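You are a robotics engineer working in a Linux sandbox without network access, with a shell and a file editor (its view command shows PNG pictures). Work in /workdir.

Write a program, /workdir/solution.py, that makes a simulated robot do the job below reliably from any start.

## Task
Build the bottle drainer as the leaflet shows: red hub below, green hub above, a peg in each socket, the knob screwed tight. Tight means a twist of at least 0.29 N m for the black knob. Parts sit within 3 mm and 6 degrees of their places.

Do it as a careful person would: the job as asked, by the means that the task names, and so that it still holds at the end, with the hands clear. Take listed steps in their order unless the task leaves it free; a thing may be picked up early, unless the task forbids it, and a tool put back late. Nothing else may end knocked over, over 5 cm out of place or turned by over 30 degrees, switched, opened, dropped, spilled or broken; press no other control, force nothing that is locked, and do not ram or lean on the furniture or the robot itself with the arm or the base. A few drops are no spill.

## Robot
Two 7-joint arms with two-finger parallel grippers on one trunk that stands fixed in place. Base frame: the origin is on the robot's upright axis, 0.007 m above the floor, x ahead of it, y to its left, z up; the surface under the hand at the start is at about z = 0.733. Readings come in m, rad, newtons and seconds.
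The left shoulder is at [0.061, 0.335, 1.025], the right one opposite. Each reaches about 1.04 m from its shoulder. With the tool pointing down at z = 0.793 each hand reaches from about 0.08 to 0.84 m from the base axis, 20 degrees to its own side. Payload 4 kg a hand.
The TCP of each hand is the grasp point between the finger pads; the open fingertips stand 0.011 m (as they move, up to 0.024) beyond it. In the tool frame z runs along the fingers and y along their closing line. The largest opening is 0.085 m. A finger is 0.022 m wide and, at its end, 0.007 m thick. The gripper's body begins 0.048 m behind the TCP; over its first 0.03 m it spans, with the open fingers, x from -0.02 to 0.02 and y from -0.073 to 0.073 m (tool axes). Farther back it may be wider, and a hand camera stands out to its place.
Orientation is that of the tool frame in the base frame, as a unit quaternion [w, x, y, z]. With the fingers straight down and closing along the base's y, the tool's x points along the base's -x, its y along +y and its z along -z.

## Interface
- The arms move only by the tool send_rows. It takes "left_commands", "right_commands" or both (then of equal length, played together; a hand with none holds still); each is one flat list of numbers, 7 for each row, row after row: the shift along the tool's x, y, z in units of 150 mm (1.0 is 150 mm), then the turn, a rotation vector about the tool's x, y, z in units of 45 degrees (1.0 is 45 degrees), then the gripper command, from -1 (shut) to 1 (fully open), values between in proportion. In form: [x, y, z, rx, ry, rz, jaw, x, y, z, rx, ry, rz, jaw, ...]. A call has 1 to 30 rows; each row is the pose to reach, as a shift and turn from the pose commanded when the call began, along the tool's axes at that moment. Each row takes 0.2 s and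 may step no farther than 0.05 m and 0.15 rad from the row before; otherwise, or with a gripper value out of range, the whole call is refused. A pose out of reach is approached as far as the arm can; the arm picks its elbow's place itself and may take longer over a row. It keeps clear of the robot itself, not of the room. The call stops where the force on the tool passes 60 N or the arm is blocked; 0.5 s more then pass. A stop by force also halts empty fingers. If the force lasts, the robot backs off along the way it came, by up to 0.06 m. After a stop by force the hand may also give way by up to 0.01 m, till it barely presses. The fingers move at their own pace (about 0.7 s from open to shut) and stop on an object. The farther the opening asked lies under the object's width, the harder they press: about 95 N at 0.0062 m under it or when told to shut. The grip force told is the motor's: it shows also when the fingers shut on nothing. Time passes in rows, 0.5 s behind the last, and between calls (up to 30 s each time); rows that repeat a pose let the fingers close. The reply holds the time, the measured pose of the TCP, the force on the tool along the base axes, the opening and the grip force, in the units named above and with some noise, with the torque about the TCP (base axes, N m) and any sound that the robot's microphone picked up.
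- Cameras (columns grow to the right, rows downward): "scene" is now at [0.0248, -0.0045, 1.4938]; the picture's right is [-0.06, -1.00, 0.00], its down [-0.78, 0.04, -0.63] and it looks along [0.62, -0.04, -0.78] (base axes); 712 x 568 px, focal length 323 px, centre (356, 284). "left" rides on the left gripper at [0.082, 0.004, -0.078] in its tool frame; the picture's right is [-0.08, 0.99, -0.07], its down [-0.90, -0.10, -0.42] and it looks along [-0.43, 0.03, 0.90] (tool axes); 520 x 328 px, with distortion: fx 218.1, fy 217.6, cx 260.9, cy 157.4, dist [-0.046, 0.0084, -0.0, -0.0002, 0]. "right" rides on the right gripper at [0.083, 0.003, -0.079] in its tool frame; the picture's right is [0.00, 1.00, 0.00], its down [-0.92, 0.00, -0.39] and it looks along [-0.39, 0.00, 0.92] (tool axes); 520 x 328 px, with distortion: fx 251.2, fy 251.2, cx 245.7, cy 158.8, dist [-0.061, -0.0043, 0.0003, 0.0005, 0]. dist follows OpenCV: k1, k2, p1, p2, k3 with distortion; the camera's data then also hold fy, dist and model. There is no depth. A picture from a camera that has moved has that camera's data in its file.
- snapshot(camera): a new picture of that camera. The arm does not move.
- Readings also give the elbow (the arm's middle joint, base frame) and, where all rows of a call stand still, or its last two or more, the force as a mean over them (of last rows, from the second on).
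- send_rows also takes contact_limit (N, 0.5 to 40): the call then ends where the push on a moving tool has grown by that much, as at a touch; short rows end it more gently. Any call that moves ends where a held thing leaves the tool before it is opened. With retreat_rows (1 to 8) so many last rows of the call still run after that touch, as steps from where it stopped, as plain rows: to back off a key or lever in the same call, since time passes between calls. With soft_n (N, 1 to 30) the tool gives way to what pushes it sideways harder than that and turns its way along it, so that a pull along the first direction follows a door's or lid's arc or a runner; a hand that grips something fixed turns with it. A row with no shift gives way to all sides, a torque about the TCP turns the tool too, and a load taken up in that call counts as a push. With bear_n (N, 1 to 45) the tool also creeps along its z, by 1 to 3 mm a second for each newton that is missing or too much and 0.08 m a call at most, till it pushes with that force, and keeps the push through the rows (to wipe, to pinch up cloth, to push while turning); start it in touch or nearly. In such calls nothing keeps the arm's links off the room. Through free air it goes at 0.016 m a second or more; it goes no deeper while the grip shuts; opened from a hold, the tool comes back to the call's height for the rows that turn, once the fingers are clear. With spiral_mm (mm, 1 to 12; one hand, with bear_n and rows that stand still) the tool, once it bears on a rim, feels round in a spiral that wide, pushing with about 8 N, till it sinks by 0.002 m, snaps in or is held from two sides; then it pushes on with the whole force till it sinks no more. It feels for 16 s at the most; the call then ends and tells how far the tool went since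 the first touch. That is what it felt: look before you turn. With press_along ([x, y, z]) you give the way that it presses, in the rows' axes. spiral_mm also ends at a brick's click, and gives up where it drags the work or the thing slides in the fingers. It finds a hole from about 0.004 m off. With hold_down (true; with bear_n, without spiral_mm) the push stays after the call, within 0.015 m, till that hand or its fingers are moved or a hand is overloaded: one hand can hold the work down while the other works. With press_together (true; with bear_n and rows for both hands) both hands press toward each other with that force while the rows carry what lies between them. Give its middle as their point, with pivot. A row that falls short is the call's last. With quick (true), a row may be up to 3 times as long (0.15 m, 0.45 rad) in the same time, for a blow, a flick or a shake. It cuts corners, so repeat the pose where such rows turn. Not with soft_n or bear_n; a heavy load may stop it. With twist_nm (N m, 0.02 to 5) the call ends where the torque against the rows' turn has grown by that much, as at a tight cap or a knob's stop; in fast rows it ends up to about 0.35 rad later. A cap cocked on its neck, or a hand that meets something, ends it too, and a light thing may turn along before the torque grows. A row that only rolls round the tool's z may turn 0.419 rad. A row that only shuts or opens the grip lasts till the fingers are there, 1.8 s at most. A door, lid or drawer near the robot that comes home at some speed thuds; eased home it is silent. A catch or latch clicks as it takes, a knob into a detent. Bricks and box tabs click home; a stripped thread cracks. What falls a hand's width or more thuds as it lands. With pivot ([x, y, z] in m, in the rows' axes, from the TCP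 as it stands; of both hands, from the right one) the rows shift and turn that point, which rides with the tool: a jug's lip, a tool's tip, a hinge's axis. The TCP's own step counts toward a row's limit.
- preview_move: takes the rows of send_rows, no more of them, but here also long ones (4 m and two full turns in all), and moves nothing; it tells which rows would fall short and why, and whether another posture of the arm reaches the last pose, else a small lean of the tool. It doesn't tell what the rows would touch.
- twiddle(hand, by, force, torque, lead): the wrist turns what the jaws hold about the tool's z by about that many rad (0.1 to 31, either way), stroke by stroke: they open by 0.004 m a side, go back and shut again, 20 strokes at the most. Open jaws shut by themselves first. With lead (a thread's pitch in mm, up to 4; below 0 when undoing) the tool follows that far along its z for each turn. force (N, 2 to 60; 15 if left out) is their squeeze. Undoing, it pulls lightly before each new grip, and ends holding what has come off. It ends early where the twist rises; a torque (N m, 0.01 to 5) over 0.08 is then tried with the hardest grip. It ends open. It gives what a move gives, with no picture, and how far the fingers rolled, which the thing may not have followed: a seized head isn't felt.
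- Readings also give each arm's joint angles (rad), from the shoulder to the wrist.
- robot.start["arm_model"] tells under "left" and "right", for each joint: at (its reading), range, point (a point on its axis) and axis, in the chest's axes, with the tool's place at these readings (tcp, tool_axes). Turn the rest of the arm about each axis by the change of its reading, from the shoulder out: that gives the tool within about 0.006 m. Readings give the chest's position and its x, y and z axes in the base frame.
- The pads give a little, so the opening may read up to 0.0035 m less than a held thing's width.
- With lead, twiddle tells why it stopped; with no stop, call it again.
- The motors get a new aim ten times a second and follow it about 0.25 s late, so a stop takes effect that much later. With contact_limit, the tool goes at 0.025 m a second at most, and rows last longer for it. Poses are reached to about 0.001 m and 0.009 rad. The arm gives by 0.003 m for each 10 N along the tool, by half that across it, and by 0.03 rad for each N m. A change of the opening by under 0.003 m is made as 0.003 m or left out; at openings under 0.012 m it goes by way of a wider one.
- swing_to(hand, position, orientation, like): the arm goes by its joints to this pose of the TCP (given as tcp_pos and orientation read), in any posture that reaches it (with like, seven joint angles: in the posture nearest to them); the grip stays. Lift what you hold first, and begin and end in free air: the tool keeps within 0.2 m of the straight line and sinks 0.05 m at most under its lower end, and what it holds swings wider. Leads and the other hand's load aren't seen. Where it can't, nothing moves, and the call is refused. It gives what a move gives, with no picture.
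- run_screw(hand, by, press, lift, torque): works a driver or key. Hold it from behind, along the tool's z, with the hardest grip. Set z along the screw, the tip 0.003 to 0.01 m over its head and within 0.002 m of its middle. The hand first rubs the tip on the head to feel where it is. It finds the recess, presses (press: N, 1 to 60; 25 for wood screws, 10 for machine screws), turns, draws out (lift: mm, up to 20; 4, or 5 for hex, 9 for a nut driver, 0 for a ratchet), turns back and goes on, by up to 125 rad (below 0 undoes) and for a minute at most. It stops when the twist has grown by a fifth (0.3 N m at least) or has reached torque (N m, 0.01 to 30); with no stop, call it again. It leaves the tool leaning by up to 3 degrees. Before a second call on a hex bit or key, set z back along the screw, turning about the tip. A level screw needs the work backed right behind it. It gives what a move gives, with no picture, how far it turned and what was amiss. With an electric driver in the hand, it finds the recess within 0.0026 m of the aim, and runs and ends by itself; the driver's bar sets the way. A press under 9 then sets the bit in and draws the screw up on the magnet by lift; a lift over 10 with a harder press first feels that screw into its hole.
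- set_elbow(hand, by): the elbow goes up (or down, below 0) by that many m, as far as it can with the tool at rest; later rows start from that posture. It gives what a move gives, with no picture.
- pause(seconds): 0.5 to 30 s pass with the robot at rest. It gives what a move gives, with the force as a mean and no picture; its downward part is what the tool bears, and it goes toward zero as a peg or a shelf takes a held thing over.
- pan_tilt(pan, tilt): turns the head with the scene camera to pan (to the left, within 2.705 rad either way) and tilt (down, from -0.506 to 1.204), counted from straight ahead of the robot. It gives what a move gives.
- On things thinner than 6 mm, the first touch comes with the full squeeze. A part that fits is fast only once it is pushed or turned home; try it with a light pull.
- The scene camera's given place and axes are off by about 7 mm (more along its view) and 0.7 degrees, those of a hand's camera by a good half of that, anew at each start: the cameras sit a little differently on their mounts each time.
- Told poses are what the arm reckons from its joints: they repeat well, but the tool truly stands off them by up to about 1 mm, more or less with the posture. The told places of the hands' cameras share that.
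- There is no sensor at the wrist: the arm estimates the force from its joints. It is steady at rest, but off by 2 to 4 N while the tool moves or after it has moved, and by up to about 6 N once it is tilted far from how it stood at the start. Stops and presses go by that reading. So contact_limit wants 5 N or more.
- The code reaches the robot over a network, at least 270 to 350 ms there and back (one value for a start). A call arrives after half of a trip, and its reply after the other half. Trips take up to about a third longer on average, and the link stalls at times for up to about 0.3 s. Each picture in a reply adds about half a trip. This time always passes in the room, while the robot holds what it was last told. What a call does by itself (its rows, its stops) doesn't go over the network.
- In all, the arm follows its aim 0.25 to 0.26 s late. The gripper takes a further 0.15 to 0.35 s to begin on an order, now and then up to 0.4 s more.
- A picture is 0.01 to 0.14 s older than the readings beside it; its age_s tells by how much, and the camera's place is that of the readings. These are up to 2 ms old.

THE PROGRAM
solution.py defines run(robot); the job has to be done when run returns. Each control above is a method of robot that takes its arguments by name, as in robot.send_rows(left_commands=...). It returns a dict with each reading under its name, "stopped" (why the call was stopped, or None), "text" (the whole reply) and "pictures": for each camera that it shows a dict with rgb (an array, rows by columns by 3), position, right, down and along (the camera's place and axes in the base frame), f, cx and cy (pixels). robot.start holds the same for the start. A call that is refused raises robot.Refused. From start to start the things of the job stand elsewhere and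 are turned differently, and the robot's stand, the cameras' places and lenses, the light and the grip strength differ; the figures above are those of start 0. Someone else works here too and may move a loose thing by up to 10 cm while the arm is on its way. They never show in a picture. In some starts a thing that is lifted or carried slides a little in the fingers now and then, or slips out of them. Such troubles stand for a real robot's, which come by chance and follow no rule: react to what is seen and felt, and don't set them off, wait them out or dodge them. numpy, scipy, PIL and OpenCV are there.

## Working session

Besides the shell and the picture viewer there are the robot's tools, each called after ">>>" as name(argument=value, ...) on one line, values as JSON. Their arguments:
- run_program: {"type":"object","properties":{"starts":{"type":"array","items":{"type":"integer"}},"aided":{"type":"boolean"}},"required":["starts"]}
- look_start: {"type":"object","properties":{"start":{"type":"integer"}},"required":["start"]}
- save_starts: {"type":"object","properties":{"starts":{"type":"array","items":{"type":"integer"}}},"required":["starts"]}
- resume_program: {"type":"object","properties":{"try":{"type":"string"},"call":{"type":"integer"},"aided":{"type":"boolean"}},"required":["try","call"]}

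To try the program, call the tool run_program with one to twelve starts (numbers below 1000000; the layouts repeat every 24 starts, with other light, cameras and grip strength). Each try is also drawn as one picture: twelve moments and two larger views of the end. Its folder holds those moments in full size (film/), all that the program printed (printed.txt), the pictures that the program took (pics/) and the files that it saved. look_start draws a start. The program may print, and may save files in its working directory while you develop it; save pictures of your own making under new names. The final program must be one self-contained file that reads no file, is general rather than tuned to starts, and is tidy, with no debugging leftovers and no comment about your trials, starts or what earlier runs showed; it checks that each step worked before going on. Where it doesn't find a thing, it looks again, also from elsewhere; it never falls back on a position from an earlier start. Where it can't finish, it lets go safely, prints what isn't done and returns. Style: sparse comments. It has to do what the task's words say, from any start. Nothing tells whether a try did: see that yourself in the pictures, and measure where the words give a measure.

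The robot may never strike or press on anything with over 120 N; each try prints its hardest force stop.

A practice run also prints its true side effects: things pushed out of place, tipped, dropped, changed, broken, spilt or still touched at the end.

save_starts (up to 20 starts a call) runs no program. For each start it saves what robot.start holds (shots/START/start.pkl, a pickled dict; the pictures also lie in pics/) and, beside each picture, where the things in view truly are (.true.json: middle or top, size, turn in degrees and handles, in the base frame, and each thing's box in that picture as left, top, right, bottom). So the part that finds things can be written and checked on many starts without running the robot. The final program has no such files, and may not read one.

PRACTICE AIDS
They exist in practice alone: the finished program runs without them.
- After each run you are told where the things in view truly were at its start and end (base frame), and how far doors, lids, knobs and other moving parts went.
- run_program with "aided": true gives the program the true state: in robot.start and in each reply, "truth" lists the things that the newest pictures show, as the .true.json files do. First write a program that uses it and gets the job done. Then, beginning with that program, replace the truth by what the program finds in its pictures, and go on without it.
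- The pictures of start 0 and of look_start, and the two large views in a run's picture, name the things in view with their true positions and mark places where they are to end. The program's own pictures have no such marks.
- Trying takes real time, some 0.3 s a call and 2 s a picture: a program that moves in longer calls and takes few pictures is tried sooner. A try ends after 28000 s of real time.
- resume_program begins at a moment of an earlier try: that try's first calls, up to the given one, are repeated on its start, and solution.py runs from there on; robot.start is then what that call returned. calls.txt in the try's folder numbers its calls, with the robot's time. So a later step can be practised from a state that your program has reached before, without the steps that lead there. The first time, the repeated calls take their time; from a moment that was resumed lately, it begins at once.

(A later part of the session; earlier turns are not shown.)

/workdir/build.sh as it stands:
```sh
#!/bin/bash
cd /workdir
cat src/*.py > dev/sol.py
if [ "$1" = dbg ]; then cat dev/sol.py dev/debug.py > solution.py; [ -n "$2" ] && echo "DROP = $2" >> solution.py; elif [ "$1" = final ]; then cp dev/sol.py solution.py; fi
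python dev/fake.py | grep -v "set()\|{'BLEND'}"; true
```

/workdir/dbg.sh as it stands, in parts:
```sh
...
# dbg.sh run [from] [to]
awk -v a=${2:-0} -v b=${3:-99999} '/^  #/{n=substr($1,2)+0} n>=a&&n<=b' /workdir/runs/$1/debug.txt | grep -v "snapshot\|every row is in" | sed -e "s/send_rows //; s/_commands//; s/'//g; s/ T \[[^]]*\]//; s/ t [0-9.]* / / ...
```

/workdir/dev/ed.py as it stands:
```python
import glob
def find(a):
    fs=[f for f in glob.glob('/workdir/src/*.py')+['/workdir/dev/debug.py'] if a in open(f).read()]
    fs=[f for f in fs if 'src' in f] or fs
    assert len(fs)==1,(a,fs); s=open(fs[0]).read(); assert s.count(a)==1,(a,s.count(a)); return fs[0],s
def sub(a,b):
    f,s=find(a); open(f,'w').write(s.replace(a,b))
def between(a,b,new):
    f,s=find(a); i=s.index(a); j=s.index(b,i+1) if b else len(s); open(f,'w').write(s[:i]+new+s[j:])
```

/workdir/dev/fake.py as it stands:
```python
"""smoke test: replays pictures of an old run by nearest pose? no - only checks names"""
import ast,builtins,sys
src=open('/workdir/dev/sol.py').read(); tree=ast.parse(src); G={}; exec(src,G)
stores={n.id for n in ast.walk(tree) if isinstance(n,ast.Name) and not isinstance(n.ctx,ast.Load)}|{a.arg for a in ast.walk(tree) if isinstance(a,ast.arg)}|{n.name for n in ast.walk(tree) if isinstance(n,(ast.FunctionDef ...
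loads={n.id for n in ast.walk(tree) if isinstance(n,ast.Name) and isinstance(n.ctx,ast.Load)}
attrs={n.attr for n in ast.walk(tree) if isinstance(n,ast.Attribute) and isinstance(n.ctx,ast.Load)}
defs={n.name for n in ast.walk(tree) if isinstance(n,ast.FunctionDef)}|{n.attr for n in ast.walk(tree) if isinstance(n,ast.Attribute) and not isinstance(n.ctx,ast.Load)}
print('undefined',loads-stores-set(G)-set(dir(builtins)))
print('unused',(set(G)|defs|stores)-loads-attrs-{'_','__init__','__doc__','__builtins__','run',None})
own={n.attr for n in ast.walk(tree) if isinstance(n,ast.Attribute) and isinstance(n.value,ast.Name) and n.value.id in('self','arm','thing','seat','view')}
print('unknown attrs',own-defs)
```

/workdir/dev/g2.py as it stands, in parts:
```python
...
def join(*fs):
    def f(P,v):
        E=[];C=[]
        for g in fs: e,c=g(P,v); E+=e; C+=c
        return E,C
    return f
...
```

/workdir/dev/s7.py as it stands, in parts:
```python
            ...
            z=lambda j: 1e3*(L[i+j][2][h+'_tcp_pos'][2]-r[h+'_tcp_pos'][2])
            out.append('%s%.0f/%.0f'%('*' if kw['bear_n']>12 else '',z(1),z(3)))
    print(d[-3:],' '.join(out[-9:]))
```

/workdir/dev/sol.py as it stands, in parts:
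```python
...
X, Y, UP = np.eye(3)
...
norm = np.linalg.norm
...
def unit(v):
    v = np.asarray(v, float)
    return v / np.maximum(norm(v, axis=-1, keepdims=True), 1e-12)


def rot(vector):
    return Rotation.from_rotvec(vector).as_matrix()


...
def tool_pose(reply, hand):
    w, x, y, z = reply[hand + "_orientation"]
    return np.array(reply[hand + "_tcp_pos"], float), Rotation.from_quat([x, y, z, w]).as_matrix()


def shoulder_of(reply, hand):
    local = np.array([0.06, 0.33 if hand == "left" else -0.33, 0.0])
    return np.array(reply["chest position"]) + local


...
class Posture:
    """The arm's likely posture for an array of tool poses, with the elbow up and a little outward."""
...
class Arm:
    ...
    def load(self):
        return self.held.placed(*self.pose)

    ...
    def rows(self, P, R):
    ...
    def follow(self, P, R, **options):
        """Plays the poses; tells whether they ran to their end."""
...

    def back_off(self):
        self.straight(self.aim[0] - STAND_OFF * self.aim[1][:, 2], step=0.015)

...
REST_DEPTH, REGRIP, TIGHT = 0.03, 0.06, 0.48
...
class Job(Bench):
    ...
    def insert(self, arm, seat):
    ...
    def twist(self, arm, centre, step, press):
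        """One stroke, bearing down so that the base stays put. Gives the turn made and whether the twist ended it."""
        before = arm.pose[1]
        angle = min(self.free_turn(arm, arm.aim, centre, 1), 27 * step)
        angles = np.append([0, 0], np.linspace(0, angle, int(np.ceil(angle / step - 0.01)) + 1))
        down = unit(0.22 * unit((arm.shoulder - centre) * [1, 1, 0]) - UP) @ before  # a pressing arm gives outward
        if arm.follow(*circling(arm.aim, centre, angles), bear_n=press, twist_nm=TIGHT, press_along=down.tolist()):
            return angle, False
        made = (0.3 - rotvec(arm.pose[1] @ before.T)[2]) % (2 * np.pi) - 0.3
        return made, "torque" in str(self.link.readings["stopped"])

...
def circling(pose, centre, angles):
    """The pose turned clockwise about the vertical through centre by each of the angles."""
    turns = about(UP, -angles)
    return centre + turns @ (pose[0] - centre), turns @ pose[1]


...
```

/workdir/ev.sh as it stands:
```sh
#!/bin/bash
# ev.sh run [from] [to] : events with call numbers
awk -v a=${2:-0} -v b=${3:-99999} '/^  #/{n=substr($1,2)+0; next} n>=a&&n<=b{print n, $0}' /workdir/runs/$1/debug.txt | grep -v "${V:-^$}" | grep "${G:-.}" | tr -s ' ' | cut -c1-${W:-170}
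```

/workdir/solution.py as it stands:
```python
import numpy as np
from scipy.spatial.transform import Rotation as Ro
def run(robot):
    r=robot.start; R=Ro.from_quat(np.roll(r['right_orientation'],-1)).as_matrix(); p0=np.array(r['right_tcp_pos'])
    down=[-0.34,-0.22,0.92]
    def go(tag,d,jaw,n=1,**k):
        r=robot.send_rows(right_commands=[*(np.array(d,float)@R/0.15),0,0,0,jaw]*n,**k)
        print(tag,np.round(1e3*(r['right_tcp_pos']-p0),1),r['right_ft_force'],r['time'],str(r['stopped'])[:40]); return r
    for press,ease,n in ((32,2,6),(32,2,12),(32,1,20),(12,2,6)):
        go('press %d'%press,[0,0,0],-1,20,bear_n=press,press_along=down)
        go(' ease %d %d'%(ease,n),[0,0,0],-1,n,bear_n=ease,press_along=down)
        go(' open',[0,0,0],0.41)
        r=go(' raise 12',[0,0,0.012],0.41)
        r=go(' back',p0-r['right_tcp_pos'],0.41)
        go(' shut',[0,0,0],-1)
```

>>> resume_program(try="025_start158", call=473, aided=true)

```text
start 158: the program ran to its end; ended at 929 s after 24 calls; force stops 0; side effects: bt knob is still touched; picture: runs/026_start158/film.png
truly, at the start (base frame, m): drainer base middle [0.682, -0.075, 0.843], turned -2.0 degrees; white peg middle [0.608, 0.191, 0.811], turned -115.0 degrees; white peg middle [0.654, 0.192, 0.811], turned 134.0 degrees; white peg middle [0.701, 0.192, 0.811], turned -37.0 degrees; white peg middle [0.608, 0.146, 0.811], turned -103.0 degrees; white peg middle [0.655, 0.147, 0.811], turned 117.0 degrees; white peg middle [0.701, 0.147, 0.811], turned -65.0 degrees; red hub middle [0.487, 0.083, 0.785], turned -118.0 degrees; white peg middle [0.655, -0.227, 0.811], turned 65.0 degrees; white peg middle [0.695, -0.25, 0.811], turned -38.0 degrees; white peg middle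 [0.736, -0.273, 0.811], turned 142.0 degrees; white peg middle [0.633, -0.266, 0.811], turned 113.0 degrees; white peg middle [0.673, -0.289, 0.811], turned 75.0 degrees; white peg middle [0.714, -0.312, 0.811], turned -155.0 degrees; green hub middle [0.538, -0.336, 0.785], turned 77.0 degrees; black knob middle [0.617, -0.388, 0.761], turned 172.0 degrees
truly, at the end (base frame, m): drainer base middle [0.682, -0.075, 0.843], turned -2.0 degrees; white peg middle [0.718, -0.02, 0.831], turned -107.0 degrees; white peg middle [0.741, -0.045, 0.91], turned 144.0 degrees; white peg middle [0.624, -0.106, 0.91], turned -88.0 degrees; white peg middle [0.749, -0.078, 0.831], turned -140.0 degrees; white peg middle [0.738, -0.111, 0.91], turned 105.0 degrees; white peg middle [0.685, -0.01, 0.91], turned -50.0 degrees; red hub middle [0.683, -0.076, 0.812], turned -122.0 degrees; white peg middle [0.714, -0.134, 0.831], turned 75.0 degrees; white peg middle [0.648, -0.131, 0.831], turned -80.0 degrees; white peg middle [0.627, -0.041, 0.91], turned -148.0 degrees; white peg middle [0.617, -0.073, 0.831], turned 135.0 degrees; white peg middle [0.652, -0.017, 0.831], turned 103.0 degrees; white peg middle [0.68, -0.142, 0.91], turned -156.0 degrees; green hub middle [0.683, -0.076, 0.892], turned 118.0 degrees; black knob middle [0.682, -0.075, 0.949], turned -146.0 degrees
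press 32 [-0.7 -0.3 -0.3] [6.4, 1.6, 30.3] 877.4 None
 ease 2 6 [ 0.4 -0.2 -0.1] [-3.9, -1.8, 4.3] 879.4 None
 open [ 0.9 -0.5 -0.3] [-0.2, -1.3, 1.0] 881.4 None
 raise 12 [-0.3  0.6  9.3] [1.5, -2.6, 0.3] 883.2 None
 back [ 0.1 -1.  -0.2] [-2.0, -1.2, -1.7] 884.2 None
 shut [ 0.2 -0.8  0.3] [1.3, -0.6, -1.3] 885.8 None
press 32 [-0.3 -1.1 -0.2] [6.9, 0.3, 31.1] 890.6 None
 ease 2 12 [ 0.2 -0.9 -0.1] [-4.0, -3.5, 2.8] 893.7 None
 open [ 0.2 -0.8 -1.3] [-0.7, -0.9, -0.1] 896.3 None
 raise 12 [-0.8 -0.7  7.6] [-1.6, -2.1, -0.6] 897.3 None
 back [-0.6  0.1  0.3] [-0.3, -1.5, -1.6] 898.3 None
 shut [-0.2  0.2  0.8] [0.4, -2.0, 1.7] 900.4 None
press 32 [-0.8 -0.3  0.2] [5.4, -0.2, 30.9] 905.2 None
 ease 1 20 [-0.5 -0.1  0.2] [-3.2, -1.4, 2.7] 910.0 None
 open [-0.5 -0.2  0.1] [-1.4, -1.3, -1.5] 912.0 None
 raise 12 [-0.7 -0.6  9.1] [0.4, -2.7, -1.1] 913.0 None
 back [-0.8 -0.4  0.5] [-0.8, -2.1, 0.1] 914.0 None
 shut [-0.4  0.3 -1.1] [-0.9, -1.8, -0.9] 916.1 None
press 12 [-0.7  0.2 -1.1] [5.6, 1.0, 11.4] 920.9 None
 ease 2 6 [-0.5  0.2 -1.1] [2.3, -0.4, 1.8] 922.9 None
 open [-0.5  0.2 -1. ] [-0.7, -1.6, -0.7] 925.0 None
 raise 12 [-1.   0.4  8.8] [-0.3, -1.4, -0.9] 925.9 None
 back [-0.1 -1.2  0.4] [-0.3, -2.0, 0.0] 926.9 None
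 shut [ 0.3 -0.6  0.4] [0.3, -0.4, 0.3] 929.0 None
```

```bash
cd /workdir; python - <<'E'
import sys; sys.path.insert(0,'dev')
from ed import *
sub('''        down = unit(0.22 * unit((arm.shoulder - centre) * [1, 1, 0]) - UP) @ before  # a pressing arm gives outward
        if arm.follow(*circling(arm.aim, centre, angles), bear_n=press, twist_nm=TIGHT, press_along=down.tolist()):
            return angle, False
''','''        inward = unit((arm.shoulder - centre) * [1, 1, 0])  # a pressing arm gives outward
        down = (unit(0.22 * inward - UP) @ before).tolist()
        if arm.follow(*circling(arm.aim, centre, angles), bear_n=press, twist_nm=TIGHT, press_along=down):
            arm.ease_off(down)
            return angle, False
''')
sub('''    def back_off(self):
''','''    def ease_off(self, along):
        """Takes back most of a push, lest the arm spring forward once the jaws open."""
        p, R = self.aim
        self.follow(np.array([p] * 6), np.array([R] * 6), bear_n=6, press_along=along)

    def back_off(self):
''')
E
./build.sh dbg; cd dev; cat > s8.py <<'E'
import pickle,sys,glob,numpy as np
from scipy.spatial.transform import Rotation as Ro
for d in sorted(glob.glob('/workdir/runs/'+sys.argv[1])):
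    L=pickle.load(open(d+'/log.pkl','rb')); out=[]; last=L[0][2]; tw=-9; F=[]
    for i,(n,kw,r) in enumerate(L):
        if 'bear_n' in kw: tw=i
        if n=='send_rows' and isinstance(r,dict):
            h='left' if 'left_commands' in kw else 'right'
            R=Ro.from_quat(np.roll(last[h+'_orientation'],-1)).as_matrix()
            e=np.array(r[h+'_tcp_pos'])-last[h+'_tcp_pos']-R@np.array(kw[h+'_commands'][-7:-4])*0.15
            if not r['stopped'] and np.linalg.norm(e)>0.006+0.012*np.linalg.norm(kw[h+'_commands'][-7:-4])*0.15 and (i>tw+4 or len(sys.argv)>2 and i>tw): out.append('%d:%.0f(%d)'%(i,1e3*np.linalg.norm(e),len(kw[h+'_commands'])//7))
            f=np.linalg.norm(r[h+'_ft_force'])
            if f>13 and 'bear_n' not in kw: F.append('%d:%.0fN'%(i,f))
        if isinstance(r,dict) and 'left_tcp_pos' in r: last=r
    print(d[-3:],' '.join(out[:14]),'|',' '.join(F[:10]))
E
python s8.py '02[45]_*'
```

```text
138  | 
140  | 
141  | 
142  | 
143  | 
144  | 
145  | 
146  | 
147  | 
148  | 
149  | 
150  | 
151  | 
152  | 
153  | 
154  | 
155  | 
156  | 
157  | 
158  | 
159  | 
160  | 
161  | 
162 66:55(21) 89:426(29) 91:411(26) 93:411(28) 95:408(23) | 
```

```bash
cd /workdir; grep "^  #\(6[4-8]\|8[6-9]\|9[0-9]\) " runs/025_start162/debug.txt | sed 's/ T \[[^]]*\]//; s/ F \[[^]]*\]//' | cut -c1-420; ./ev.sh 025_start162 60 102 | cut -c1-110
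```

```text
  #64 preview_move {'left_commands': 25} ['every row is in reach']
  #65 send_rows {'left_commands': 22} t 127.5 p [0.5755, 0.2006, 0.9329] w 0.0295 0.1 q [0.4, 0.5, 0.6, 1.9, 2.0, -1.0, -1.4] 
  #66 send_rows {'left_commands': 21} t 131.6 p [0.6098, 0.3134, 0.9372] w 0.0295 0.1 q [0.3, 1.1, 1.4, 1.3, 1.7, -2.1, -3.1] ['left hand out of reach, approached as far as the arm can: row 13 (row 13: joint 6, 7 at its end (1 is at the shoulder); short by 0.005 m and 0.07 rad)']
  #67 preview_move {'left_commands': 30} ['every row is in reach']
  #68 send_rows {'left_commands': 20} t 136.7 p [0.6131, 0.3849, 0.8388] w 0.0295 0.0 q [-0.1, 1.1, 0.8, 2.0, 1.2, -1.7, 0.4] 
  #86 snapshot {'camera': 'scene'} 
  #87 preview_move {'left_commands': 22} ['left hand would fall short: row 12, 13, 14, 15, 16, 17, 18, 19, 20 (row 12: joint 6, 7 at its end (1 is at the shoulder); short by 0.035 m and 0.559 rad; another posture of the arm reaches the last pose)']
  #88 send_rows {'left_commands': 30} t 176.0 p [0.6971, 0.2242, 0.9381] w 0.0301 0.0 q [0.9, 1.5, 1.9, 0.9, 2.2, -1.6, -2.9] 
  #89 send_rows {'left_commands': 29} t 178.1 p [0.6936, 0.2516, 0.9432] w 0.0301 0.1 q [0.7, 1.7, 2.6, 0.9, 1.7, -1.9, -3.1] ['left hand out of reach, approached as far as the arm can: row 4 (row 4: joint 7 at its end (1 is at the shoulder); short by 0.007 m and 0.052 rad)']
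  #90 preview_move {'left_commands': 18} ['left hand would fall short: row 1, 2, 3, 4, 5, 6, 7, 16, 17, 18 (row 1: joint 7 at its end (1 is at the shoulder); short by 0.023 m and 0.209 rad; another posture of the arm reaches the last pose)']
  #91 send_rows {'left_commands': 26} t 181.6 p [0.5271, 0.4629, 0.9557] w 0.0301 0.1 q [0.5, 1.9, 2.8, 1.9, 1.6, -2.0, -3.1] ['left hand out of reach, approached as far as the arm can: row 10 (row 10: joint 6, 7 at its end (1 is at the shoulder); short by 0.006 m and 0.017 rad)']
  #92 preview_move {'left_commands': 16} ['left hand would fall short: row 11, 12, 13, 14, 15, 16 (row 11: joint 7 at its end (1 is at the shoulder); short by 0.027 m and 0.07 rad; another posture of the arm reaches the last pose)']
  #93 send_rows {'left_commands': 28} t 183.1 p [0.5262, 0.4623, 0.9569] w 0.0301 0.1 q [0.5, 1.9, 2.8, 1.9, 1.6, -2.0, -3.1] ['left hand out of reach, approached as far as the arm can: row 1 (row 1: joint 6, 7 at its end (1 is at the shoulder); short by 0.014 m and 0.087 rad)']
  #94 preview_move {'left_commands': 19} ['left hand would fall short: row 15, 16, 17, 18, 19 (row 15: joint 6, 7 at its end (1 is at the shoulder); short by 0.011 m and 0.07 rad; another posture of the arm reaches the last pose)']
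  #95 send_rows {'left_commands': 23} t 184.5 p [0.5242, 0.4634, 0.9579] w 0.0301 0.0 q [0.5, 1.9, 2.8, 1.9, 1.6, -2.0, -3.1] ['left hand out of reach, approached as far as the arm can: row 1 (row 1: joint 6, 7 at its end (1 is at the shoulder); short by 0.013 m and 0.087 rad)']
  #96 swing_to {'hand': 'left', 'position': [0.28, 0.77, 1.08], 'orientation': [0.0, 0.31, 0.95, 0.0], 'like': [-1.46, 0.48, -0.63, 1.18, 0.28, 1.56, -1.63]} t 202.1 p [0.2821, 0.7666, 1.0845] w 0.0301 0.0 q [-1.4, 0.5, -0.5, 1.2, 0.2, 1.6, -1.6] 
  #97 send_rows {'right_commands': 1} t 204.6 p [0.281, -0.7661, 1.0844] w 0.0301 0.0 q [-0.9, 0.4, 0.3, 1.2, -0.1, 1.5, 1.9] 
  #98 preview_move {'right_commands': 25} ['every row is in reach']
  #99 send_rows {'right_commands': 26} t 211.8 p [0.5154, 0.2217, 0.9034] w 0.0301 0.1 q [1.0, 0.9, -0.3, 1.2, 1.1, 1.0, 1.5] 
61 TRACK base True ag 0.74 vis 0.84 d [0.1 0. 0.5] r [-0. 0. 0.3] | red hub err [ 0.6 -0.3 -0.1] tilt 0.0/0 dy
61 CONFIRM ag 0.71 vis 0.93 h 0.3 | red hub err [ 0.4 -0.3 0.2] tilt 0.2/0 dyaw -0.1
69 GRASP peg left
70 TRACK block True ag 0.67 vis 0.92 d [-0.1 -0. 0.3] r [-0. 0. 0.] | peg err [-0.1 -0. 0.7] tilt 0.0/0
73 TRACK block True ag 0.70 vis 1.48 d [-0.2 0.3 0.1] r [-0. -0. -0.1] | peg err [-0.3 0.4 0.7] tilt 0.0/0
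76 HOLD phi 40 ag 0.64 vis 0.82 d [ 0.2 -0.3 0.4] r [ 0.1 -0. -0.1] | peg err [ 1.3 -0.6 -0.1] tilt 0.1/0
79 HOLD phi 40 ag 0.60 vis 0.80 d [-0. -0. -0.1] r [ 0. 0. -0.] | peg err [0.5 0.7 0.2] tilt 40.1/40
79 TRACK base True ag 0.84 vis 0.42 d [ 0.3 -0.7 -0.2] r [-0. 0. 0.2] | red hub err [ 0.7 -0.9 0. ] tilt 0.2/0
82 INSERTED peg red hub [0. 0.] h -0.4
85 TRACK base True ag 0.73 vis 0.78 d [-0.3 0. -0.2] r [-0. -0. -0.3] | peg err [ 0.1 -0.7 0.1] tilt 42.4/43
85 CONFIRM ag 0.77 vis 0.73 h 0.3 | peg err [ 0.2 -0.7 0.3] tilt 42.5/43
99 GRASP peg right
100 TRACK block True ag 0.73 vis 0.84 d [ 0.6 -0. 0.1] r [-0. -0. -0.1] | peg err [ 0.4 -0.4 0.8] tilt 0.0/0
```

```bash
cd /workdir/dev; cat > s9.py <<'E'
import pickle,sys,glob,numpy as np
from sol import *
for d in sorted(glob.glob('/workdir/runs/'+sys.argv[1])):
    try: L=pickle.load(open(d+'/log.pkl','rb'))
    except Exception: continue
    out=[]; last=L[0][2]; low=[]
    for i,(n,kw,r) in enumerate(L):
        if n=='swing_to': out.append('swing%d'%i)
        if n=='send_rows' and isinstance(r,dict):
            h='left' if 'left_commands' in kw else 'right'
            p,R=tool_pose(last,h); rows=np.reshape(kw[h+'_commands'],(-1,7))
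            po=Posture(shoulder_of(last,h),p+rows[:,:3]*.15@R.T,R@rot(rows[:,3:6]*np.pi/4))
            if po.bend.min()<0.35 and len(rows)>6: low.append('%d:%.2f/%.2f'%(i,po.bend.min(),po.bend[-1]))
            if r[h+'_joint angles'][5]<0<=last[h+'_joint angles'][5]: out.append('flip%d(%.2f)'%(i,po.bend.min()))
            if r[h+'_joint angles'][1]<0<=last[h+'_joint angles'][1]: out.append('sh%d'%i)
            if r[h+'_elbow'][2]<1.1: out.append('elb%d'%i)
        if isinstance(r,dict) and 'left_tcp_pos' in r: last=r
    if out or low: print(d[-3:],' '.join(out[:10]),'|',' '.join(low[:8]))
E
python s9.py '02[0245]_*'
```

```text
119 sh21 | 
121 flip63(0.25) elb73 elb75 elb76 elb77 elb78 elb79 sh897 sh946 swing947 | 63:0.25/0.42 72:0.27/0.48
122 sh191 swing192 | 
124 swing5 sh45 | 
125 swing3 sh11 | 
127 sh19 swing20 flip57(0.25) sh262 | 57:0.25/0.27 64:0.29/1.56
128 elb493 | 
129 sh191 swing237 sh320 elb325 | 
132  | 89:0.32/1.13
137 sh33 swing34 elb108 sh209 swing236 | 
139 sh248 swing249 elb333 elb335 elb336 elb339 elb340 elb341 elb342 sh464 | 330:0.17/0.17 339:0.35/0.83
140  | 44:0.31/0.31 53:0.31/0.67
141  | 92:0.31/0.31
142  | 54:0.25/0.32 60:0.30/1.56
143 sh121 swing122 | 
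145 flip54(0.57) elb63 elb65 elb66 elb68 | 72:0.31/0.59 77:0.05/0.96 88:0.22/0.42
148 sh329 swing330 | 
150 elb45 elb148 elb150 elb151 elb152 elb153 | 
151 sh30 sh260 sh291 swing292 | 
152 sh64 | 
153 sh248 | 
155 flip212(0.26) sh236 | 212:0.26/0.36 224:0.02/1.18 291:0.34/0.34
156 flip82(0.40) | 
159 sh44 | 
160 sh185 swing186 | 
161 sh85 sh337 | 54:0.35/0.35
162 flip56(0.89) elb88 elb89 elb91 elb93 elb95 swing96 | 65:0.02/0.51 78:0.05/1.11
```

```bash
cd /workdir; f(){ grep "^  #\($2\) send_rows" runs/$1/debug.txt | sed 's/ T \[[^]]*\]//; s/ F \[[^]]*\]//; s/send_rows//; s/_commands//; s/ t [0-9.]*//' | cut -c1-170; }; f 025_start162 '4[2-9]\|5[0-9]\|6[0-3]'; echo; f 024_start145 '4[5-9]\|5[0-9]\|6[0-8]\|72\|77'; cd dev; python - <<'E'
import glob,pickle
import numpy as np
for d in sorted(glob.glob('/workdir/runs/02[0245]_*')):
    L=pickle.load(open(d+'/log.pkl','rb'))
    o=[i for i,(n,k,r) in enumerate(L[:-1]) if n=='preview_move' and isinstance(r,dict) and any('fall short' in x for x in r) and L[i+1][0]=='send_rows' and len(list(L[i+1][1].values())[0])>7]
    s=[(i,np.round(L[i-1][2].get(k['hand']+'_tcp_pos',[0]),2).tolist()) for i,(n,k,r) in enumerate(L) if n=='swing_to' and abs(L[i-1][2].get(k['hand']+'_tcp_pos',[0,0])[1])<0.74]
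    f=[i for i,(n,k,r) in enumerate(L) if n=='send_rows' and isinstance(r,dict) and any('out of reach' in x for x in r)]
    if o or s or f: print(d[-3:],'blind',o,'swing',s,'short',f)
E
```

```text
  #43  {'left': 1} p [0.3465, 0.1005, 0.8445] w 0.0725 0.2 q [1.3, 1.0, 0.7, 1.4, -0.1, 1.5, 0.8] 
  #44  {'left': 6, 'contact_limit': 8} p [0.3383, 0.1395, 0.8076] w 0.0725 0.1 q [1.3, 1.1, 0.7, 1.6, -0.1, 1.4, 0.8] 
  #46  {'left': 1} p [0.3388, 0.1393, 0.8081] w 0.0428 39.4 q [1.3, 1.1, 0.7, 1.6, -0.1, 1.4, 0.8] 
  #47  {'left': 4} p [0.3426, 0.1209, 0.8393] w 0.0428 39.8 q [1.3, 1.0, 0.8, 1.5, -0.1, 1.5, 0.8] 
  #50  {'left': 14} p [0.59, 0.0191, 1.0451] w 0.0428 40.2 q [1.2, 0.4, 0.6, 1.7, 0.7, 0.5, 1.9] 
  #52  {'left': 1, 'contact_limit': 12} p [0.5895, 0.0198, 1.0386] w 0.0428 39.6 q [1.2, 0.4, 0.6, 1.7, 0.6, 0.5, 1.9] 
  #53  {'left': 1, 'contact_limit': 12} p [0.5897, 0.0199, 1.0301] w 0.0428 40.0 q [1.2, 0.5, 0.6, 1.7, 0.7, 0.4, 1.9] 
  #54  {'left': 20, 'contact_limit': 8} p [0.5889, 0.0192, 0.9656] w 0.0428 39.2 q [1.3, 0.6, 0.7, 1.8, 0.7, 0.3, 1.7] ["stopped in row 8 (left hand): the force on the to
  #55  {'left': 14, 'contact_limit': 8} p [0.5892, 0.0195, 0.8975] w 0.0428 39.2 q [1.4, 0.8, 0.9, 1.9, 0.7, 0.0, 1.6] ["stopped in row 8 (left hand): the force on the to
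  #56  {'left': 7, 'contact_limit': 8} p [0.5889, 0.0193, 0.8649] w 0.0428 39.5 q [1.4, 0.9, 0.9, 1.9, 0.7, -0.1, 1.5] ["stopped in row 5 (left hand): the force on the to
  #57  {'left': 4, 'contact_limit': 8} p [0.5893, 0.0193, 0.8431] w 0.0428 39.5 q [1.4, 1.0, 0.9, 1.9, 0.7, -0.1, 1.5] ["stopped in row 4 (left hand): the force on the to
  #58  {'left': 2, 'contact_limit': 8} p [0.5893, 0.0193, 0.8386] w 0.0428 39.5 q [1.4, 1.0, 0.9, 1.9, 0.6, -0.1, 1.5] ["stopped in row 2 (left hand): the force on the to
  #59  {'left': 1} p [0.5925, 0.0205, 0.839] w 0.0719 0.1 q [1.4, 1.0, 0.9, 1.9, 0.7, -0.1, 1.5] 
  #60  {'left': 5} p [0.5441, 0.0205, 0.8825] w 0.0719 0.1 q [1.5, 0.8, 1.0, 2.0, 0.7, -0.0, 1.5] 
  #63  {'left': 1} p [0.5441, 0.0206, 0.8825] w 0.0295 0.1 q [1.5, 0.8, 1.0, 2.0, 0.7, -0.0, 1.5] 

  #46  {'left': 1} p [0.4592, 0.2345, 0.8029] w 0.0425 83.6 q [1.3, 1.3, 1.2, 1.6, -0.4, 1.2, 1.4] 
  #47  {'left': 4} p [0.4609, 0.2144, 0.8338] w 0.0425 83.6 q [1.3, 1.3, 1.2, 1.5, -0.4, 1.3, 1.4] 
  #50  {'left': 16} p [0.6769, -0.0049, 1.0405] w 0.0425 83.2 q [1.0, 0.5, 0.6, 1.6, -0.1, 0.3, 2.8] 
  #52  {'left': 1, 'contact_limit': 12} p [0.6773, -0.0067, 1.0329] w 0.0425 84.0 q [1.0, 0.6, 0.6, 1.6, -0.1, 0.3, 2.8] 
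  #53  {'left': 1, 'contact_limit': 12} p [0.6774, -0.0061, 1.0243] w 0.0425 84.2 q [1.0, 0.6, 0.5, 1.6, -0.0, 0.3, 2.8] 
  #54  {'left': 20, 'contact_limit': 8} p [0.6782, -0.0066, 0.8334] w 0.0425 83.6 q [0.9, 0.9, 0.5, 1.7, 0.1, -0.2, 2.6] 
  #55  {'left': 1} p [0.6782, -0.0068, 0.8335] w 0.0722 0.3 q [0.9, 0.9, 0.5, 1.7, 0.1, -0.2, 2.6] 
  #56  {'left': 5} p [0.6305, 0.0054, 0.8722] w 0.0722 0.0 q [1.0, 0.8, 0.6, 1.9, 0.1, -0.2, 2.6] 
  #59  {'left': 1} p [0.6307, 0.0051, 0.872] w 0.03 0.1 q [1.0, 0.8, 0.6, 1.9, 0.1, -0.2, 2.6] 
  #62  {'left': 22} p [0.5172, -0.0794, 0.9267] w 0.03 0.2 q [-0.2, 1.0, -1.0, 2.1, 0.2, -0.6, 0.6] 
  #63  {'left': 22} p [0.5804, -0.1683, 0.8786] w 0.03 0.0 q [-0.1, 1.4, -1.4, 1.6, -1.2, -0.4, -0.6] 
  #65  {'left': 1} p [0.5824, -0.175, 0.875] w 0.03 0.1 q [-0.1, 1.4, -1.4, 1.6, -1.2, -0.4, -0.6] 
  #66  {'left': 6, 'contact_limit': 8} p [0.5964, -0.2224, 0.8468] w 0.03 0.0 q [0.0, 1.5, -1.3, 1.5, -1.2, -0.3, -0.6] 
  #68  {'left': 1} p [0.5966, -0.222, 0.847] w 0.0115 86.4 q [0.0, 1.5, -1.3, 1.5, -1.2, -0.3, -0.6] 
  #72  {'left': 30} p [0.7071, 0.0417, 1.0043] w 0.0115 86.9 q [-0.1, 0.7, -0.5, 1.9, 0.5, -0.6, 0.5] 
  #77  {'left': 24} p [0.598, -0.2219, 0.8994] w 0.0115 86.6 q [1.5, 1.1, 0.8, 1.4, 0.9, 0.2, 1.3] 
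116 blind [] swing [] short [500]
123 blind [] swing [] short [433]
129 blind [229, 231, 233, 235] swing [(237, [0.34, -0.61, 1.1])] short [230, 232, 234, 236]
137 blind [227, 230, 232, 234] swing [(236, [0.34, -0.62, 1.07])] short [229, 231, 233, 235]
162 blind [87, 90, 92, 94] swing [(96, [0.52, 0.46, 0.96])] short [66, 89, 91, 93, 95]
```

>>> run_program(starts=[163,164,165,169,182,183], aided=true)

```text
start 163: the program ran to its end; ended at 921 s after 480 calls; force stops 0; side effects: none; picture: runs/027_start163/film.png
truly, at the start (base frame, m): drainer base middle [0.558, 0.168, 0.84], turned -150.0 degrees; white peg middle [0.559, 0.434, 0.806], turned -153.0 degrees; white peg middle [0.605, 0.448, 0.806], turned 70.0 degrees; white peg middle [0.651, 0.461, 0.806], turned 6.0 degrees; white peg middle [0.572, 0.39, 0.806], turned -91.0 degrees; white peg middle [0.618, 0.403, 0.806], turned 124.0 degrees; white peg middle [0.664, 0.417, 0.806], turned -14.0 degrees; red hub middle [0.396, 0.484, 0.78], turned -111.0 degrees; white peg middle [0.6, 0.015, 0.806], turned -77.0 degrees; white peg middle [0.646, 0.005, 0.806], turned -115.0 degrees; white peg middle [0.693, -0.006, 0.806], turned -110.0 degrees; white peg middle [0.589, -0.029, 0.806], turned 142.0 degrees; white peg middle [0.636, -0.04, 0.806], turned 152.0 degrees; white peg middle [0.683, -0.051, 0.806], turned -93.0 degrees; green hub middle [0.495, -0.053, 0.78], turned -2.0 degrees; black knob middle [0.908, 0.034, 0.755], turned 150.0 degrees
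truly, at the end (base frame, m): drainer base middle [0.559, 0.168, 0.84], turned -148.0 degrees; white peg middle [0.56, 0.101, 0.827], turned 173.0 degrees; white peg middle [0.594, 0.11, 0.909], turned 79.0 degrees; white peg middle [0.591, 0.228, 0.909], turned -20.0 degrees; white peg middle [0.558, 0.236, 0.827], turned -70.0 degrees; white peg middle [0.524, 0.226, 0.909], turned 106.0 degrees; white peg middle [0.527, 0.109, 0.909], turned -39.0 degrees; red hub middle [0.559, 0.168, 0.808], turned -149.0 degrees; white peg middle [0.618, 0.136, 0.827], turned -44.0 degrees; white peg middle [0.501, 0.133, 0.827], turned -33.0 degrees; white peg middle [0.492, 0.166, 0.909], turned -35.0 degrees; white peg middle [0.617, 0.203, 0.827], turned 147.0 degrees; white peg middle [0.5, 0.201, 0.827], turned 166.0 degrees; white peg middle [0.627, 0.17, 0.909], turned -97.0 degrees; green hub middle [0.559, 0.168, 0.89], turned 31.0 degrees; black knob middle [0.559, 0.168, 0.947], turned -142.0 degrees
The drainer is built and the knob is tight.

calls 481 real 962 cpu 66

start 164: the program ran to its end; ended at 1145 s after 577 calls; force stops 0; side effects: none; picture: runs/027_start164/film.png
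truly, at the start (base frame, m): drainer base middle [0.599, 0.036, 0.851], turned -76.0 degrees; white peg middle [0.637, 0.241, 0.817], turned 47.0 degrees; white peg middle [0.685, 0.242, 0.817], turned 155.0 degrees; white peg middle [0.733, 0.242, 0.817], turned 151.0 degrees; white peg middle [0.637, 0.195, 0.817], turned 63.0 degrees; white peg middle [0.685, 0.196, 0.817], turned 89.0 degrees; white peg middle [0.734, 0.196, 0.817], turned 23.0 degrees; red hub middle [0.444, 0.286, 0.79], turned 119.0 degrees; white peg middle [0.624, -0.145, 0.817], turned 86.0 degrees; white peg middle [0.672, -0.139, 0.817], turned 94.0 degrees; white peg middle [0.72, -0.134, 0.817], turned 169.0 degrees; white peg middle [0.629, -0.191, 0.817], turned 171.0 degrees; white peg middle [0.677, -0.185, 0.817], turned -44.0 degrees; white peg middle [0.725, -0.18, 0.817], turned -126.0 degrees; green hub middle [0.447, -0.159, 0.79], turned 142.0 degrees; black knob middle [0.444, -0.027, 0.765], turned -52.0 degrees
truly, at the end (base frame, m): drainer base middle [0.591, 0.041, 0.851], turned -71.0 degrees; white peg middle [0.546, -0.01, 0.838], turned 33.0 degrees; white peg middle [0.656, 0.062, 0.92], turned -177.0 degrees; white peg middle [0.527, 0.019, 0.92], turned 100.0 degrees; white peg middle [0.57, 0.106, 0.838], turned 93.0 degrees; white peg middle [0.605, 0.107, 0.92], turned 88.0 degrees; white peg middle [0.54, 0.086, 0.92], turned 75.0 degrees; red hub middle [0.591, 0.041, 0.819], turned 48.0 degrees; white peg middle [0.658, 0.027, 0.838], turned -149.0 degrees; white peg middle [0.613, -0.024, 0.838], turned 93.0 degrees; white peg middle [0.578, -0.026, 0.92], turned -165.0 degrees; white peg middle [0.637, 0.092, 0.838], turned -117.0 degrees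; white peg middle [0.525, 0.055, 0.838], turned 3.0 degrees; white peg middle [0.642, -0.005, 0.92], turned -140.0 degrees; green hub middle [0.591, 0.041, 0.901], turned 168.0 degrees; black knob middle [0.591, 0.041, 0.958], turned -164.0 degrees
truly, parts that move: green mailer right front ear turns from 90 (shut) to 0 (open) degrees: -0 at the start, -0 to -0 on the way, -0 at the end
The drainer is built and the knob is tight.
BALKED peg green hub [0. 0.] h 26.2 | MEASURED d [ 5.5  0.9 -3.6] r [-0.6  3.3  0.1] | peg err [-0
calls 578 real 1278 cpu 64

start 165: the program ran to its end; ended at 994 s after 511 calls; force stops 0; side effects: none; picture: runs/027_start165/film.png
truly, at the start (base frame, m): drainer base middle [0.49, 0.142, 0.844], turned 113.0 degrees; white peg middle [0.627, 0.368, 0.811], turned -80.0 degrees; white peg middle [0.674, 0.368, 0.811], turned 11.0 degrees; white peg middle [0.722, 0.368, 0.811], turned 100.0 degrees; white peg middle [0.627, 0.322, 0.811], turned 79.0 degrees; white peg middle [0.674, 0.322, 0.811], turned -10.0 degrees; white peg middle [0.722, 0.322, 0.811], turned 96.0 degrees; red hub middle [0.484, -0.079, 0.784], turned 80.0 degrees; white peg middle [0.575, -0.003, 0.811], turned -76.0 degrees; white peg middle [0.623, -0.007, 0.811], turned 129.0 degrees; white peg middle [0.67, -0.01, 0.811], turned -138.0 degrees; white peg middle [0.572, -0.049, 0.811], turned 148.0 degrees; white peg middle [0.62, -0.052, 0.811], turned -88.0 degrees; white peg middle [0.667, -0.055, 0.811], turned -142.0 degrees; green hub middle [0.461, 0.329, 0.784], turned 136.0 degrees; black knob middle [0.726, 0.083, 0.76], turned 4.0 degrees
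truly, at the end (base frame, m): drainer base middle [0.491, 0.142, 0.844], turned 115.0 degrees; white peg middle [0.558, 0.137, 0.832], turned -69.0 degrees; white peg middle [0.52, 0.082, 0.832], turned -22.0 degrees; white peg middle [0.431, 0.113, 0.912], turned 142.0 degrees; white peg middle [0.53, 0.198, 0.832], turned 70.0 degrees; white peg middle [0.453, 0.088, 0.832], turned -27.0 degrees; white peg middle [0.547, 0.105, 0.912], turned 30.0 degrees; red hub middle [0.491, 0.143, 0.813], turned 175.0 degrees; white peg middle [0.424, 0.149, 0.832], turned -87.0 degrees; white peg middle [0.436, 0.18, 0.912], turned 131.0 degrees; white peg middle [0.496, 0.21, 0.912], turned -109.0 degrees; white peg middle [0.463, 0.204, 0.832], turned -163.0 degrees; white peg middle [0.552, 0.172, 0.912], turned -90.0 degrees; white peg middle [0.487, 0.076, 0.912], turned -158.0 degrees; green hub middle [0.491, 0.143, 0.894], turned 116.0 degrees; black knob middle [0.491, 0.142, 0.95], turned -156.0 degrees
The drainer is built and the knob is tight.

calls 512 real 1119 cpu 57

start 169: the program ran to its end; ended at 1018 s after 535 calls; force stops 0; side effects: none; picture: runs/027_start169/film.png
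truly, at the start (base frame, m): drainer base middle [0.681, -0.007, 0.839], turned -45.0 degrees; white peg middle [0.566, 0.248, 0.804], turned 18.0 degrees; white peg middle [0.617, 0.245, 0.804], turned -72.0 degrees; white peg middle [0.668, 0.242, 0.804], turned -10.0 degrees; white peg middle [0.563, 0.2, 0.804], turned 89.0 degrees; white peg middle [0.614, 0.197, 0.804], turned 154.0 degrees; white peg middle [0.665, 0.194, 0.804], turned 93.0 degrees; red hub middle [0.459, 0.239, 0.775], turned -115.0 degrees; white peg middle [0.597, -0.221, 0.804], turned -53.0 degrees; white peg middle [0.648, -0.219, 0.804], turned -14.0 degrees; white peg middle [0.698, -0.217, 0.804], turned 75.0 degrees; white peg middle [0.599, -0.27, 0.804], turned -80.0 degrees; white peg middle [0.65, -0.268, 0.804], turned 22.0 degrees; white peg middle [0.701, -0.265, 0.804], turned -92.0 degrees; green hub middle [0.456, -0.083, 0.775], turned 173.0 degrees; black knob middle [0.602, -0.343, 0.749], turned -84.0 degrees
truly, at the end (base frame, m): drainer base middle [0.681, -0.007, 0.839], turned -44.0 degrees; white peg middle [0.75, 0.012, 0.826], turned 97.0 degrees; white peg middle [0.751, -0.024, 0.912], turned -77.0 degrees; white peg middle [0.73, 0.045, 0.912], turned -35.0 degrees; white peg middle [0.733, -0.057, 0.826], turned 72.0 degrees; white peg middle [0.699, 0.062, 0.826], turned 174.0 degrees; white peg middle [0.612, -0.027, 0.826], turned 77.0 degrees; red hub middle [0.681, -0.007, 0.806], turned 136.0 degrees; white peg middle [0.63, 0.043, 0.826], turned -29.0 degrees; white peg middle [0.661, 0.061, 0.912], turned 64.0 degrees; white peg middle [0.612, 0.009, 0.913], turned 108.0 degrees; white peg middle [0.664, -0.077, 0.826], turned -120.0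 degrees; white peg middle [0.702, -0.076, 0.912], turned 8.0 degrees; white peg middle [0.632, -0.06, 0.912], turned -91.0 degrees; green hub middle [0.681, -0.007, 0.892], turned -163.0 degrees; black knob middle [0.681, -0.007, 0.953], turned 6.0 degrees
truly, parts that move: green mailer right front ear turns from 90 (shut) to 0 (open) degrees: -0 at the start, -0 to -0 on the way, -0 at the end; green mailer front wall turns from 90 (shut) to 0 (open) degrees: 0 at the start, 0 to 0 on the way, 0 at the end
The drainer is built and the knob is tight.

calls 536 real 1122 cpu 57

start 182: the program ran to its end; ended at 1199 s after 607 calls; force stops 0; side effects: none; picture: runs/027_start182/film.png
truly, at the start (base frame, m): drainer base middle [0.682, -0.075, 0.843], turned -2.0 degrees; white peg middle [0.608, 0.191, 0.811], turned -115.0 degrees; white peg middle [0.654, 0.192, 0.811], turned 134.0 degrees; white peg middle [0.701, 0.192, 0.811], turned -37.0 degrees; white peg middle [0.608, 0.146, 0.811], turned -103.0 degrees; white peg middle [0.655, 0.147, 0.811], turned 117.0 degrees; white peg middle [0.701, 0.147, 0.811], turned -65.0 degrees; red hub middle [0.487, 0.083, 0.785], turned -118.0 degrees; white peg middle [0.655, -0.227, 0.811], turned 65.0 degrees; white peg middle [0.695, -0.25, 0.811], turned -38.0 degrees; white peg middle [0.736, -0.273, 0.811], turned 142.0 degrees; white peg middle [0.633, -0.266, 0.811], turned 113.0 degrees; white peg middle [0.673, -0.289, 0.811], turned 75.0 degrees; white peg middle [0.714, -0.312, 0.811], turned -155.0 degrees; green hub middle [0.538, -0.336, 0.785], turned 77.0 degrees; black knob middle [0.617, -0.388, 0.761], turned 172.0 degrees
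truly, at the end (base frame, m): drainer base middle [0.671, -0.076, 0.843], turned 5.0 degrees; white peg middle [0.7, -0.017, 0.831], turned -101.0 degrees; white peg middle [0.613, -0.046, 0.91], turned -151.0 degrees; white peg middle [0.668, -0.01, 0.91], turned -23.0 degrees; white peg middle [0.737, -0.071, 0.831], turned -134.0 degrees; white peg middle [0.674, -0.141, 0.91], turned 87.0 degrees; white peg middle [0.616, -0.111, 0.91], turned 170.0 degrees; red hub middle [0.671, -0.076, 0.812], turned -116.0 degrees; white peg middle [0.707, -0.13, 0.831], turned 81.0 degrees; white peg middle [0.726, -0.04, 0.91], turned -31.0 degrees; white peg middle [0.729, -0.106, 0.91], turned 117.0 degrees; white peg middle [0.605, -0.08, 0.831], turned 120.0 degrees; white peg middle [0.634, -0.021, 0.831], turned 81.0 degrees; white peg middle [0.642, -0.135, 0.831], turned -157.0 degrees; green hub middle [0.671, -0.076, 0.892], turned 123.0 degrees; black knob middle [0.671, -0.076, 0.947], turned 170.0 degrees
truly, parts that move: green mailer front wall turns from 90 (shut) to 0 (open) degrees: 0 at the start, 0 to 0 on the way, 0 at the end; green mailer right front ear turns from 90 (shut) to 0 (open) degrees: -0 at the start, -0 to -0 on the way, -0 at the end
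The drainer is built and the knob is tight.
MEASURED d [-2.3 -0.1  0.4] r [-0.  -1.2  0. ] | peg err [-0 | MOVED black knob [0.617, -0.388, 0.761] [0.695, -0.403, 0.76 | SNAG the knob isn't where it should be
calls 608 real 1312 cpu 88

start 183: the program ran to its end; ended at 1233 s after 604 calls; force stops 0; side effects: none; picture: runs/027_start183/film.png
truly, at the start (base frame, m): drainer base middle [0.625, 0.043, 0.845], turned -111.0 degrees; white peg middle [0.576, 0.303, 0.81], turned 115.0 degrees; white peg middle [0.626, 0.303, 0.81], turned 165.0 degrees; white peg middle [0.676, 0.302, 0.81], turned -177.0 degrees; white peg middle [0.575, 0.255, 0.81], turned 132.0 degrees; white peg middle [0.625, 0.254, 0.81], turned 53.0 degrees; white peg middle [0.675, 0.254, 0.81], turned -34.0 degrees; red hub middle [0.419, 0.095, 0.782], turned 160.0 degrees; white peg middle [0.619, -0.176, 0.81], turned -1.0 degrees; white peg middle [0.643, -0.219, 0.81], turned -104.0 degrees; white peg middle [0.667, -0.263, 0.81], turned 98.0 degrees; white peg middle [0.577, -0.199, 0.81], turned 109.0 degrees; white peg middle [0.601, -0.243, 0.81], turned -137.0 degrees; white peg middle [0.625, -0.287, 0.81], turned -117.0 degrees; green hub middle [0.43, -0.328, 0.782], turned -127.0 degrees; black knob middle [0.61, -0.365, 0.757], turned 66.0 degrees
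truly, at the end (base frame, m): drainer base middle [0.623, 0.041, 0.845], turned -111.0 degrees; white peg middle [0.693, 0.051, 0.832], turned 146.0 degrees; white peg middle [0.579, 0.097, 0.832], turned 171.0 degrees; white peg middle [0.678, 0.085, 0.917], turned -157.0 degrees; white peg middle [0.666, -0.015, 0.832], turned 86.0 degrees; white peg middle [0.649, 0.107, 0.832], turned 4.0 degrees; white peg middle [0.613, 0.111, 0.917], turned -39.0 degrees; red hub middle [0.623, 0.041, 0.812], turned -52.0 degrees; white peg middle [0.633, -0.029, 0.917], turned 34.0 degrees; white peg middle [0.567, -0.003, 0.917], turned -60.0 degrees; white peg middle [0.553, 0.031, 0.832], turned 146.0 degrees; white peg middle [0.557, 0.067, 0.917], turned 116.0 degrees; white peg middle [0.689, 0.015, 0.917], turned -159.0 degrees; white peg middle [0.596, -0.025, 0.832], turned -48.0 degrees; green hub middle [0.623, 0.041, 0.897], turned -112.0 degrees; black knob middle [0.623, 0.041, 0.957], turned -10.0 degrees
truly, parts that move: green mailer right inner wall turns from 90 (shut) to 0 (open) degrees: 0 at the start, 0 to 0 on the way, 0 at the end; green mailer right wall top turns from 90 (shut) to 0 (open) degrees: 0 at the start, 0 to 0 on the way, 0 at the end; green mailer right front ear turns from 90 (shut) to 0 (open) degrees: -0 at the start, -0 to -0 on the way, -0 at the end
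The drainer is built and the knob is tight.
MEASURED d [ 0.7 -0.4  0.1] r [0.1 0.3 0.1] | peg err [0.  0 | BALKED knob base [0. 0.] h 3.2
calls 605 real 1397 cpu 82
```

```bash
cd /workdir/dev; sed -i 's/z(1),z(3)/z(2),z(4)/' s7.py; python s7.py '027_*'; cat > s10.py <<'E'
import glob,pickle,sys
import numpy as np
for d in sorted(glob.glob('/workdir/runs/'+sys.argv[1])):
    L=pickle.load(open(d+'/log.pkl','rb')); last=None; out=[]
    tw=[i for i,(n,k,r) in enumerate(L) if 'twist_nm' in k]
    for i,(n,k,r) in enumerate(L):
        if isinstance(r,dict) and n in('snapshot','start'):
            for x in r.get('truth') or []:
                if x['name']=='drainer base':
                    if last and (np.linalg.norm(np.subtract(x['centre'],last['centre']))>0.0025 or abs(x['yaw']-last['yaw'])>1.5): out.append('%d:%.0fmm,%.0f'%(i,1e3*np.linalg.norm(np.subtract(x['centre'],last['centre'])),x['yaw']-last['yaw']))
                    last=x
    print(d[-3:],'screw from',tw[:1],' '.join(out))
E
python s10.py '02[57]_*'
```

```text
163 0/3 0/3 0/2 0/2 0/3 0/2 *0/0 *0/2 *0/2
164 -0/-0 *0/1 *-0/0 *-0/0 *0/1 *0/1 *-0/0 *0/2 *0/2
165 *0/3 *0/1 *-0/2 *0/1 *0/2 *0/2 *0/2 *0/2 *0/1
169 0/1 0/2 -0/2 *0/-3 *0/-3 *0/-2 *0/-4 *0/-0 *0/-1
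182 0/2 *-0/2 *0/1 *-0/3 *0/2 *1/0 *0/0 *0/1 *0/1
183 *0/-0 *0/1 *0/-1 *0/-2 *0/-1 *0/1 *0/1 *0/1 *0/1
151 screw from [356] 
152 screw from [373] 
153 screw from [346] 503:0mm,2
154 screw from [375] 
155 screw from [357] 
156 screw from [348] 
157 screw from [350] 
158 screw from [354] 
159 screw from [353] 550:1mm,2
160 screw from [355] 
161 screw from [356] 473:1mm,2
162 screw from [365] 
163 screw from [369] 
164 screw from [376] 
165 screw from [346] 59:3mm,-1
169 screw from [352] 
182 screw from [409] 511:4mm,1 538:1mm,2
183 screw from [385] 
```

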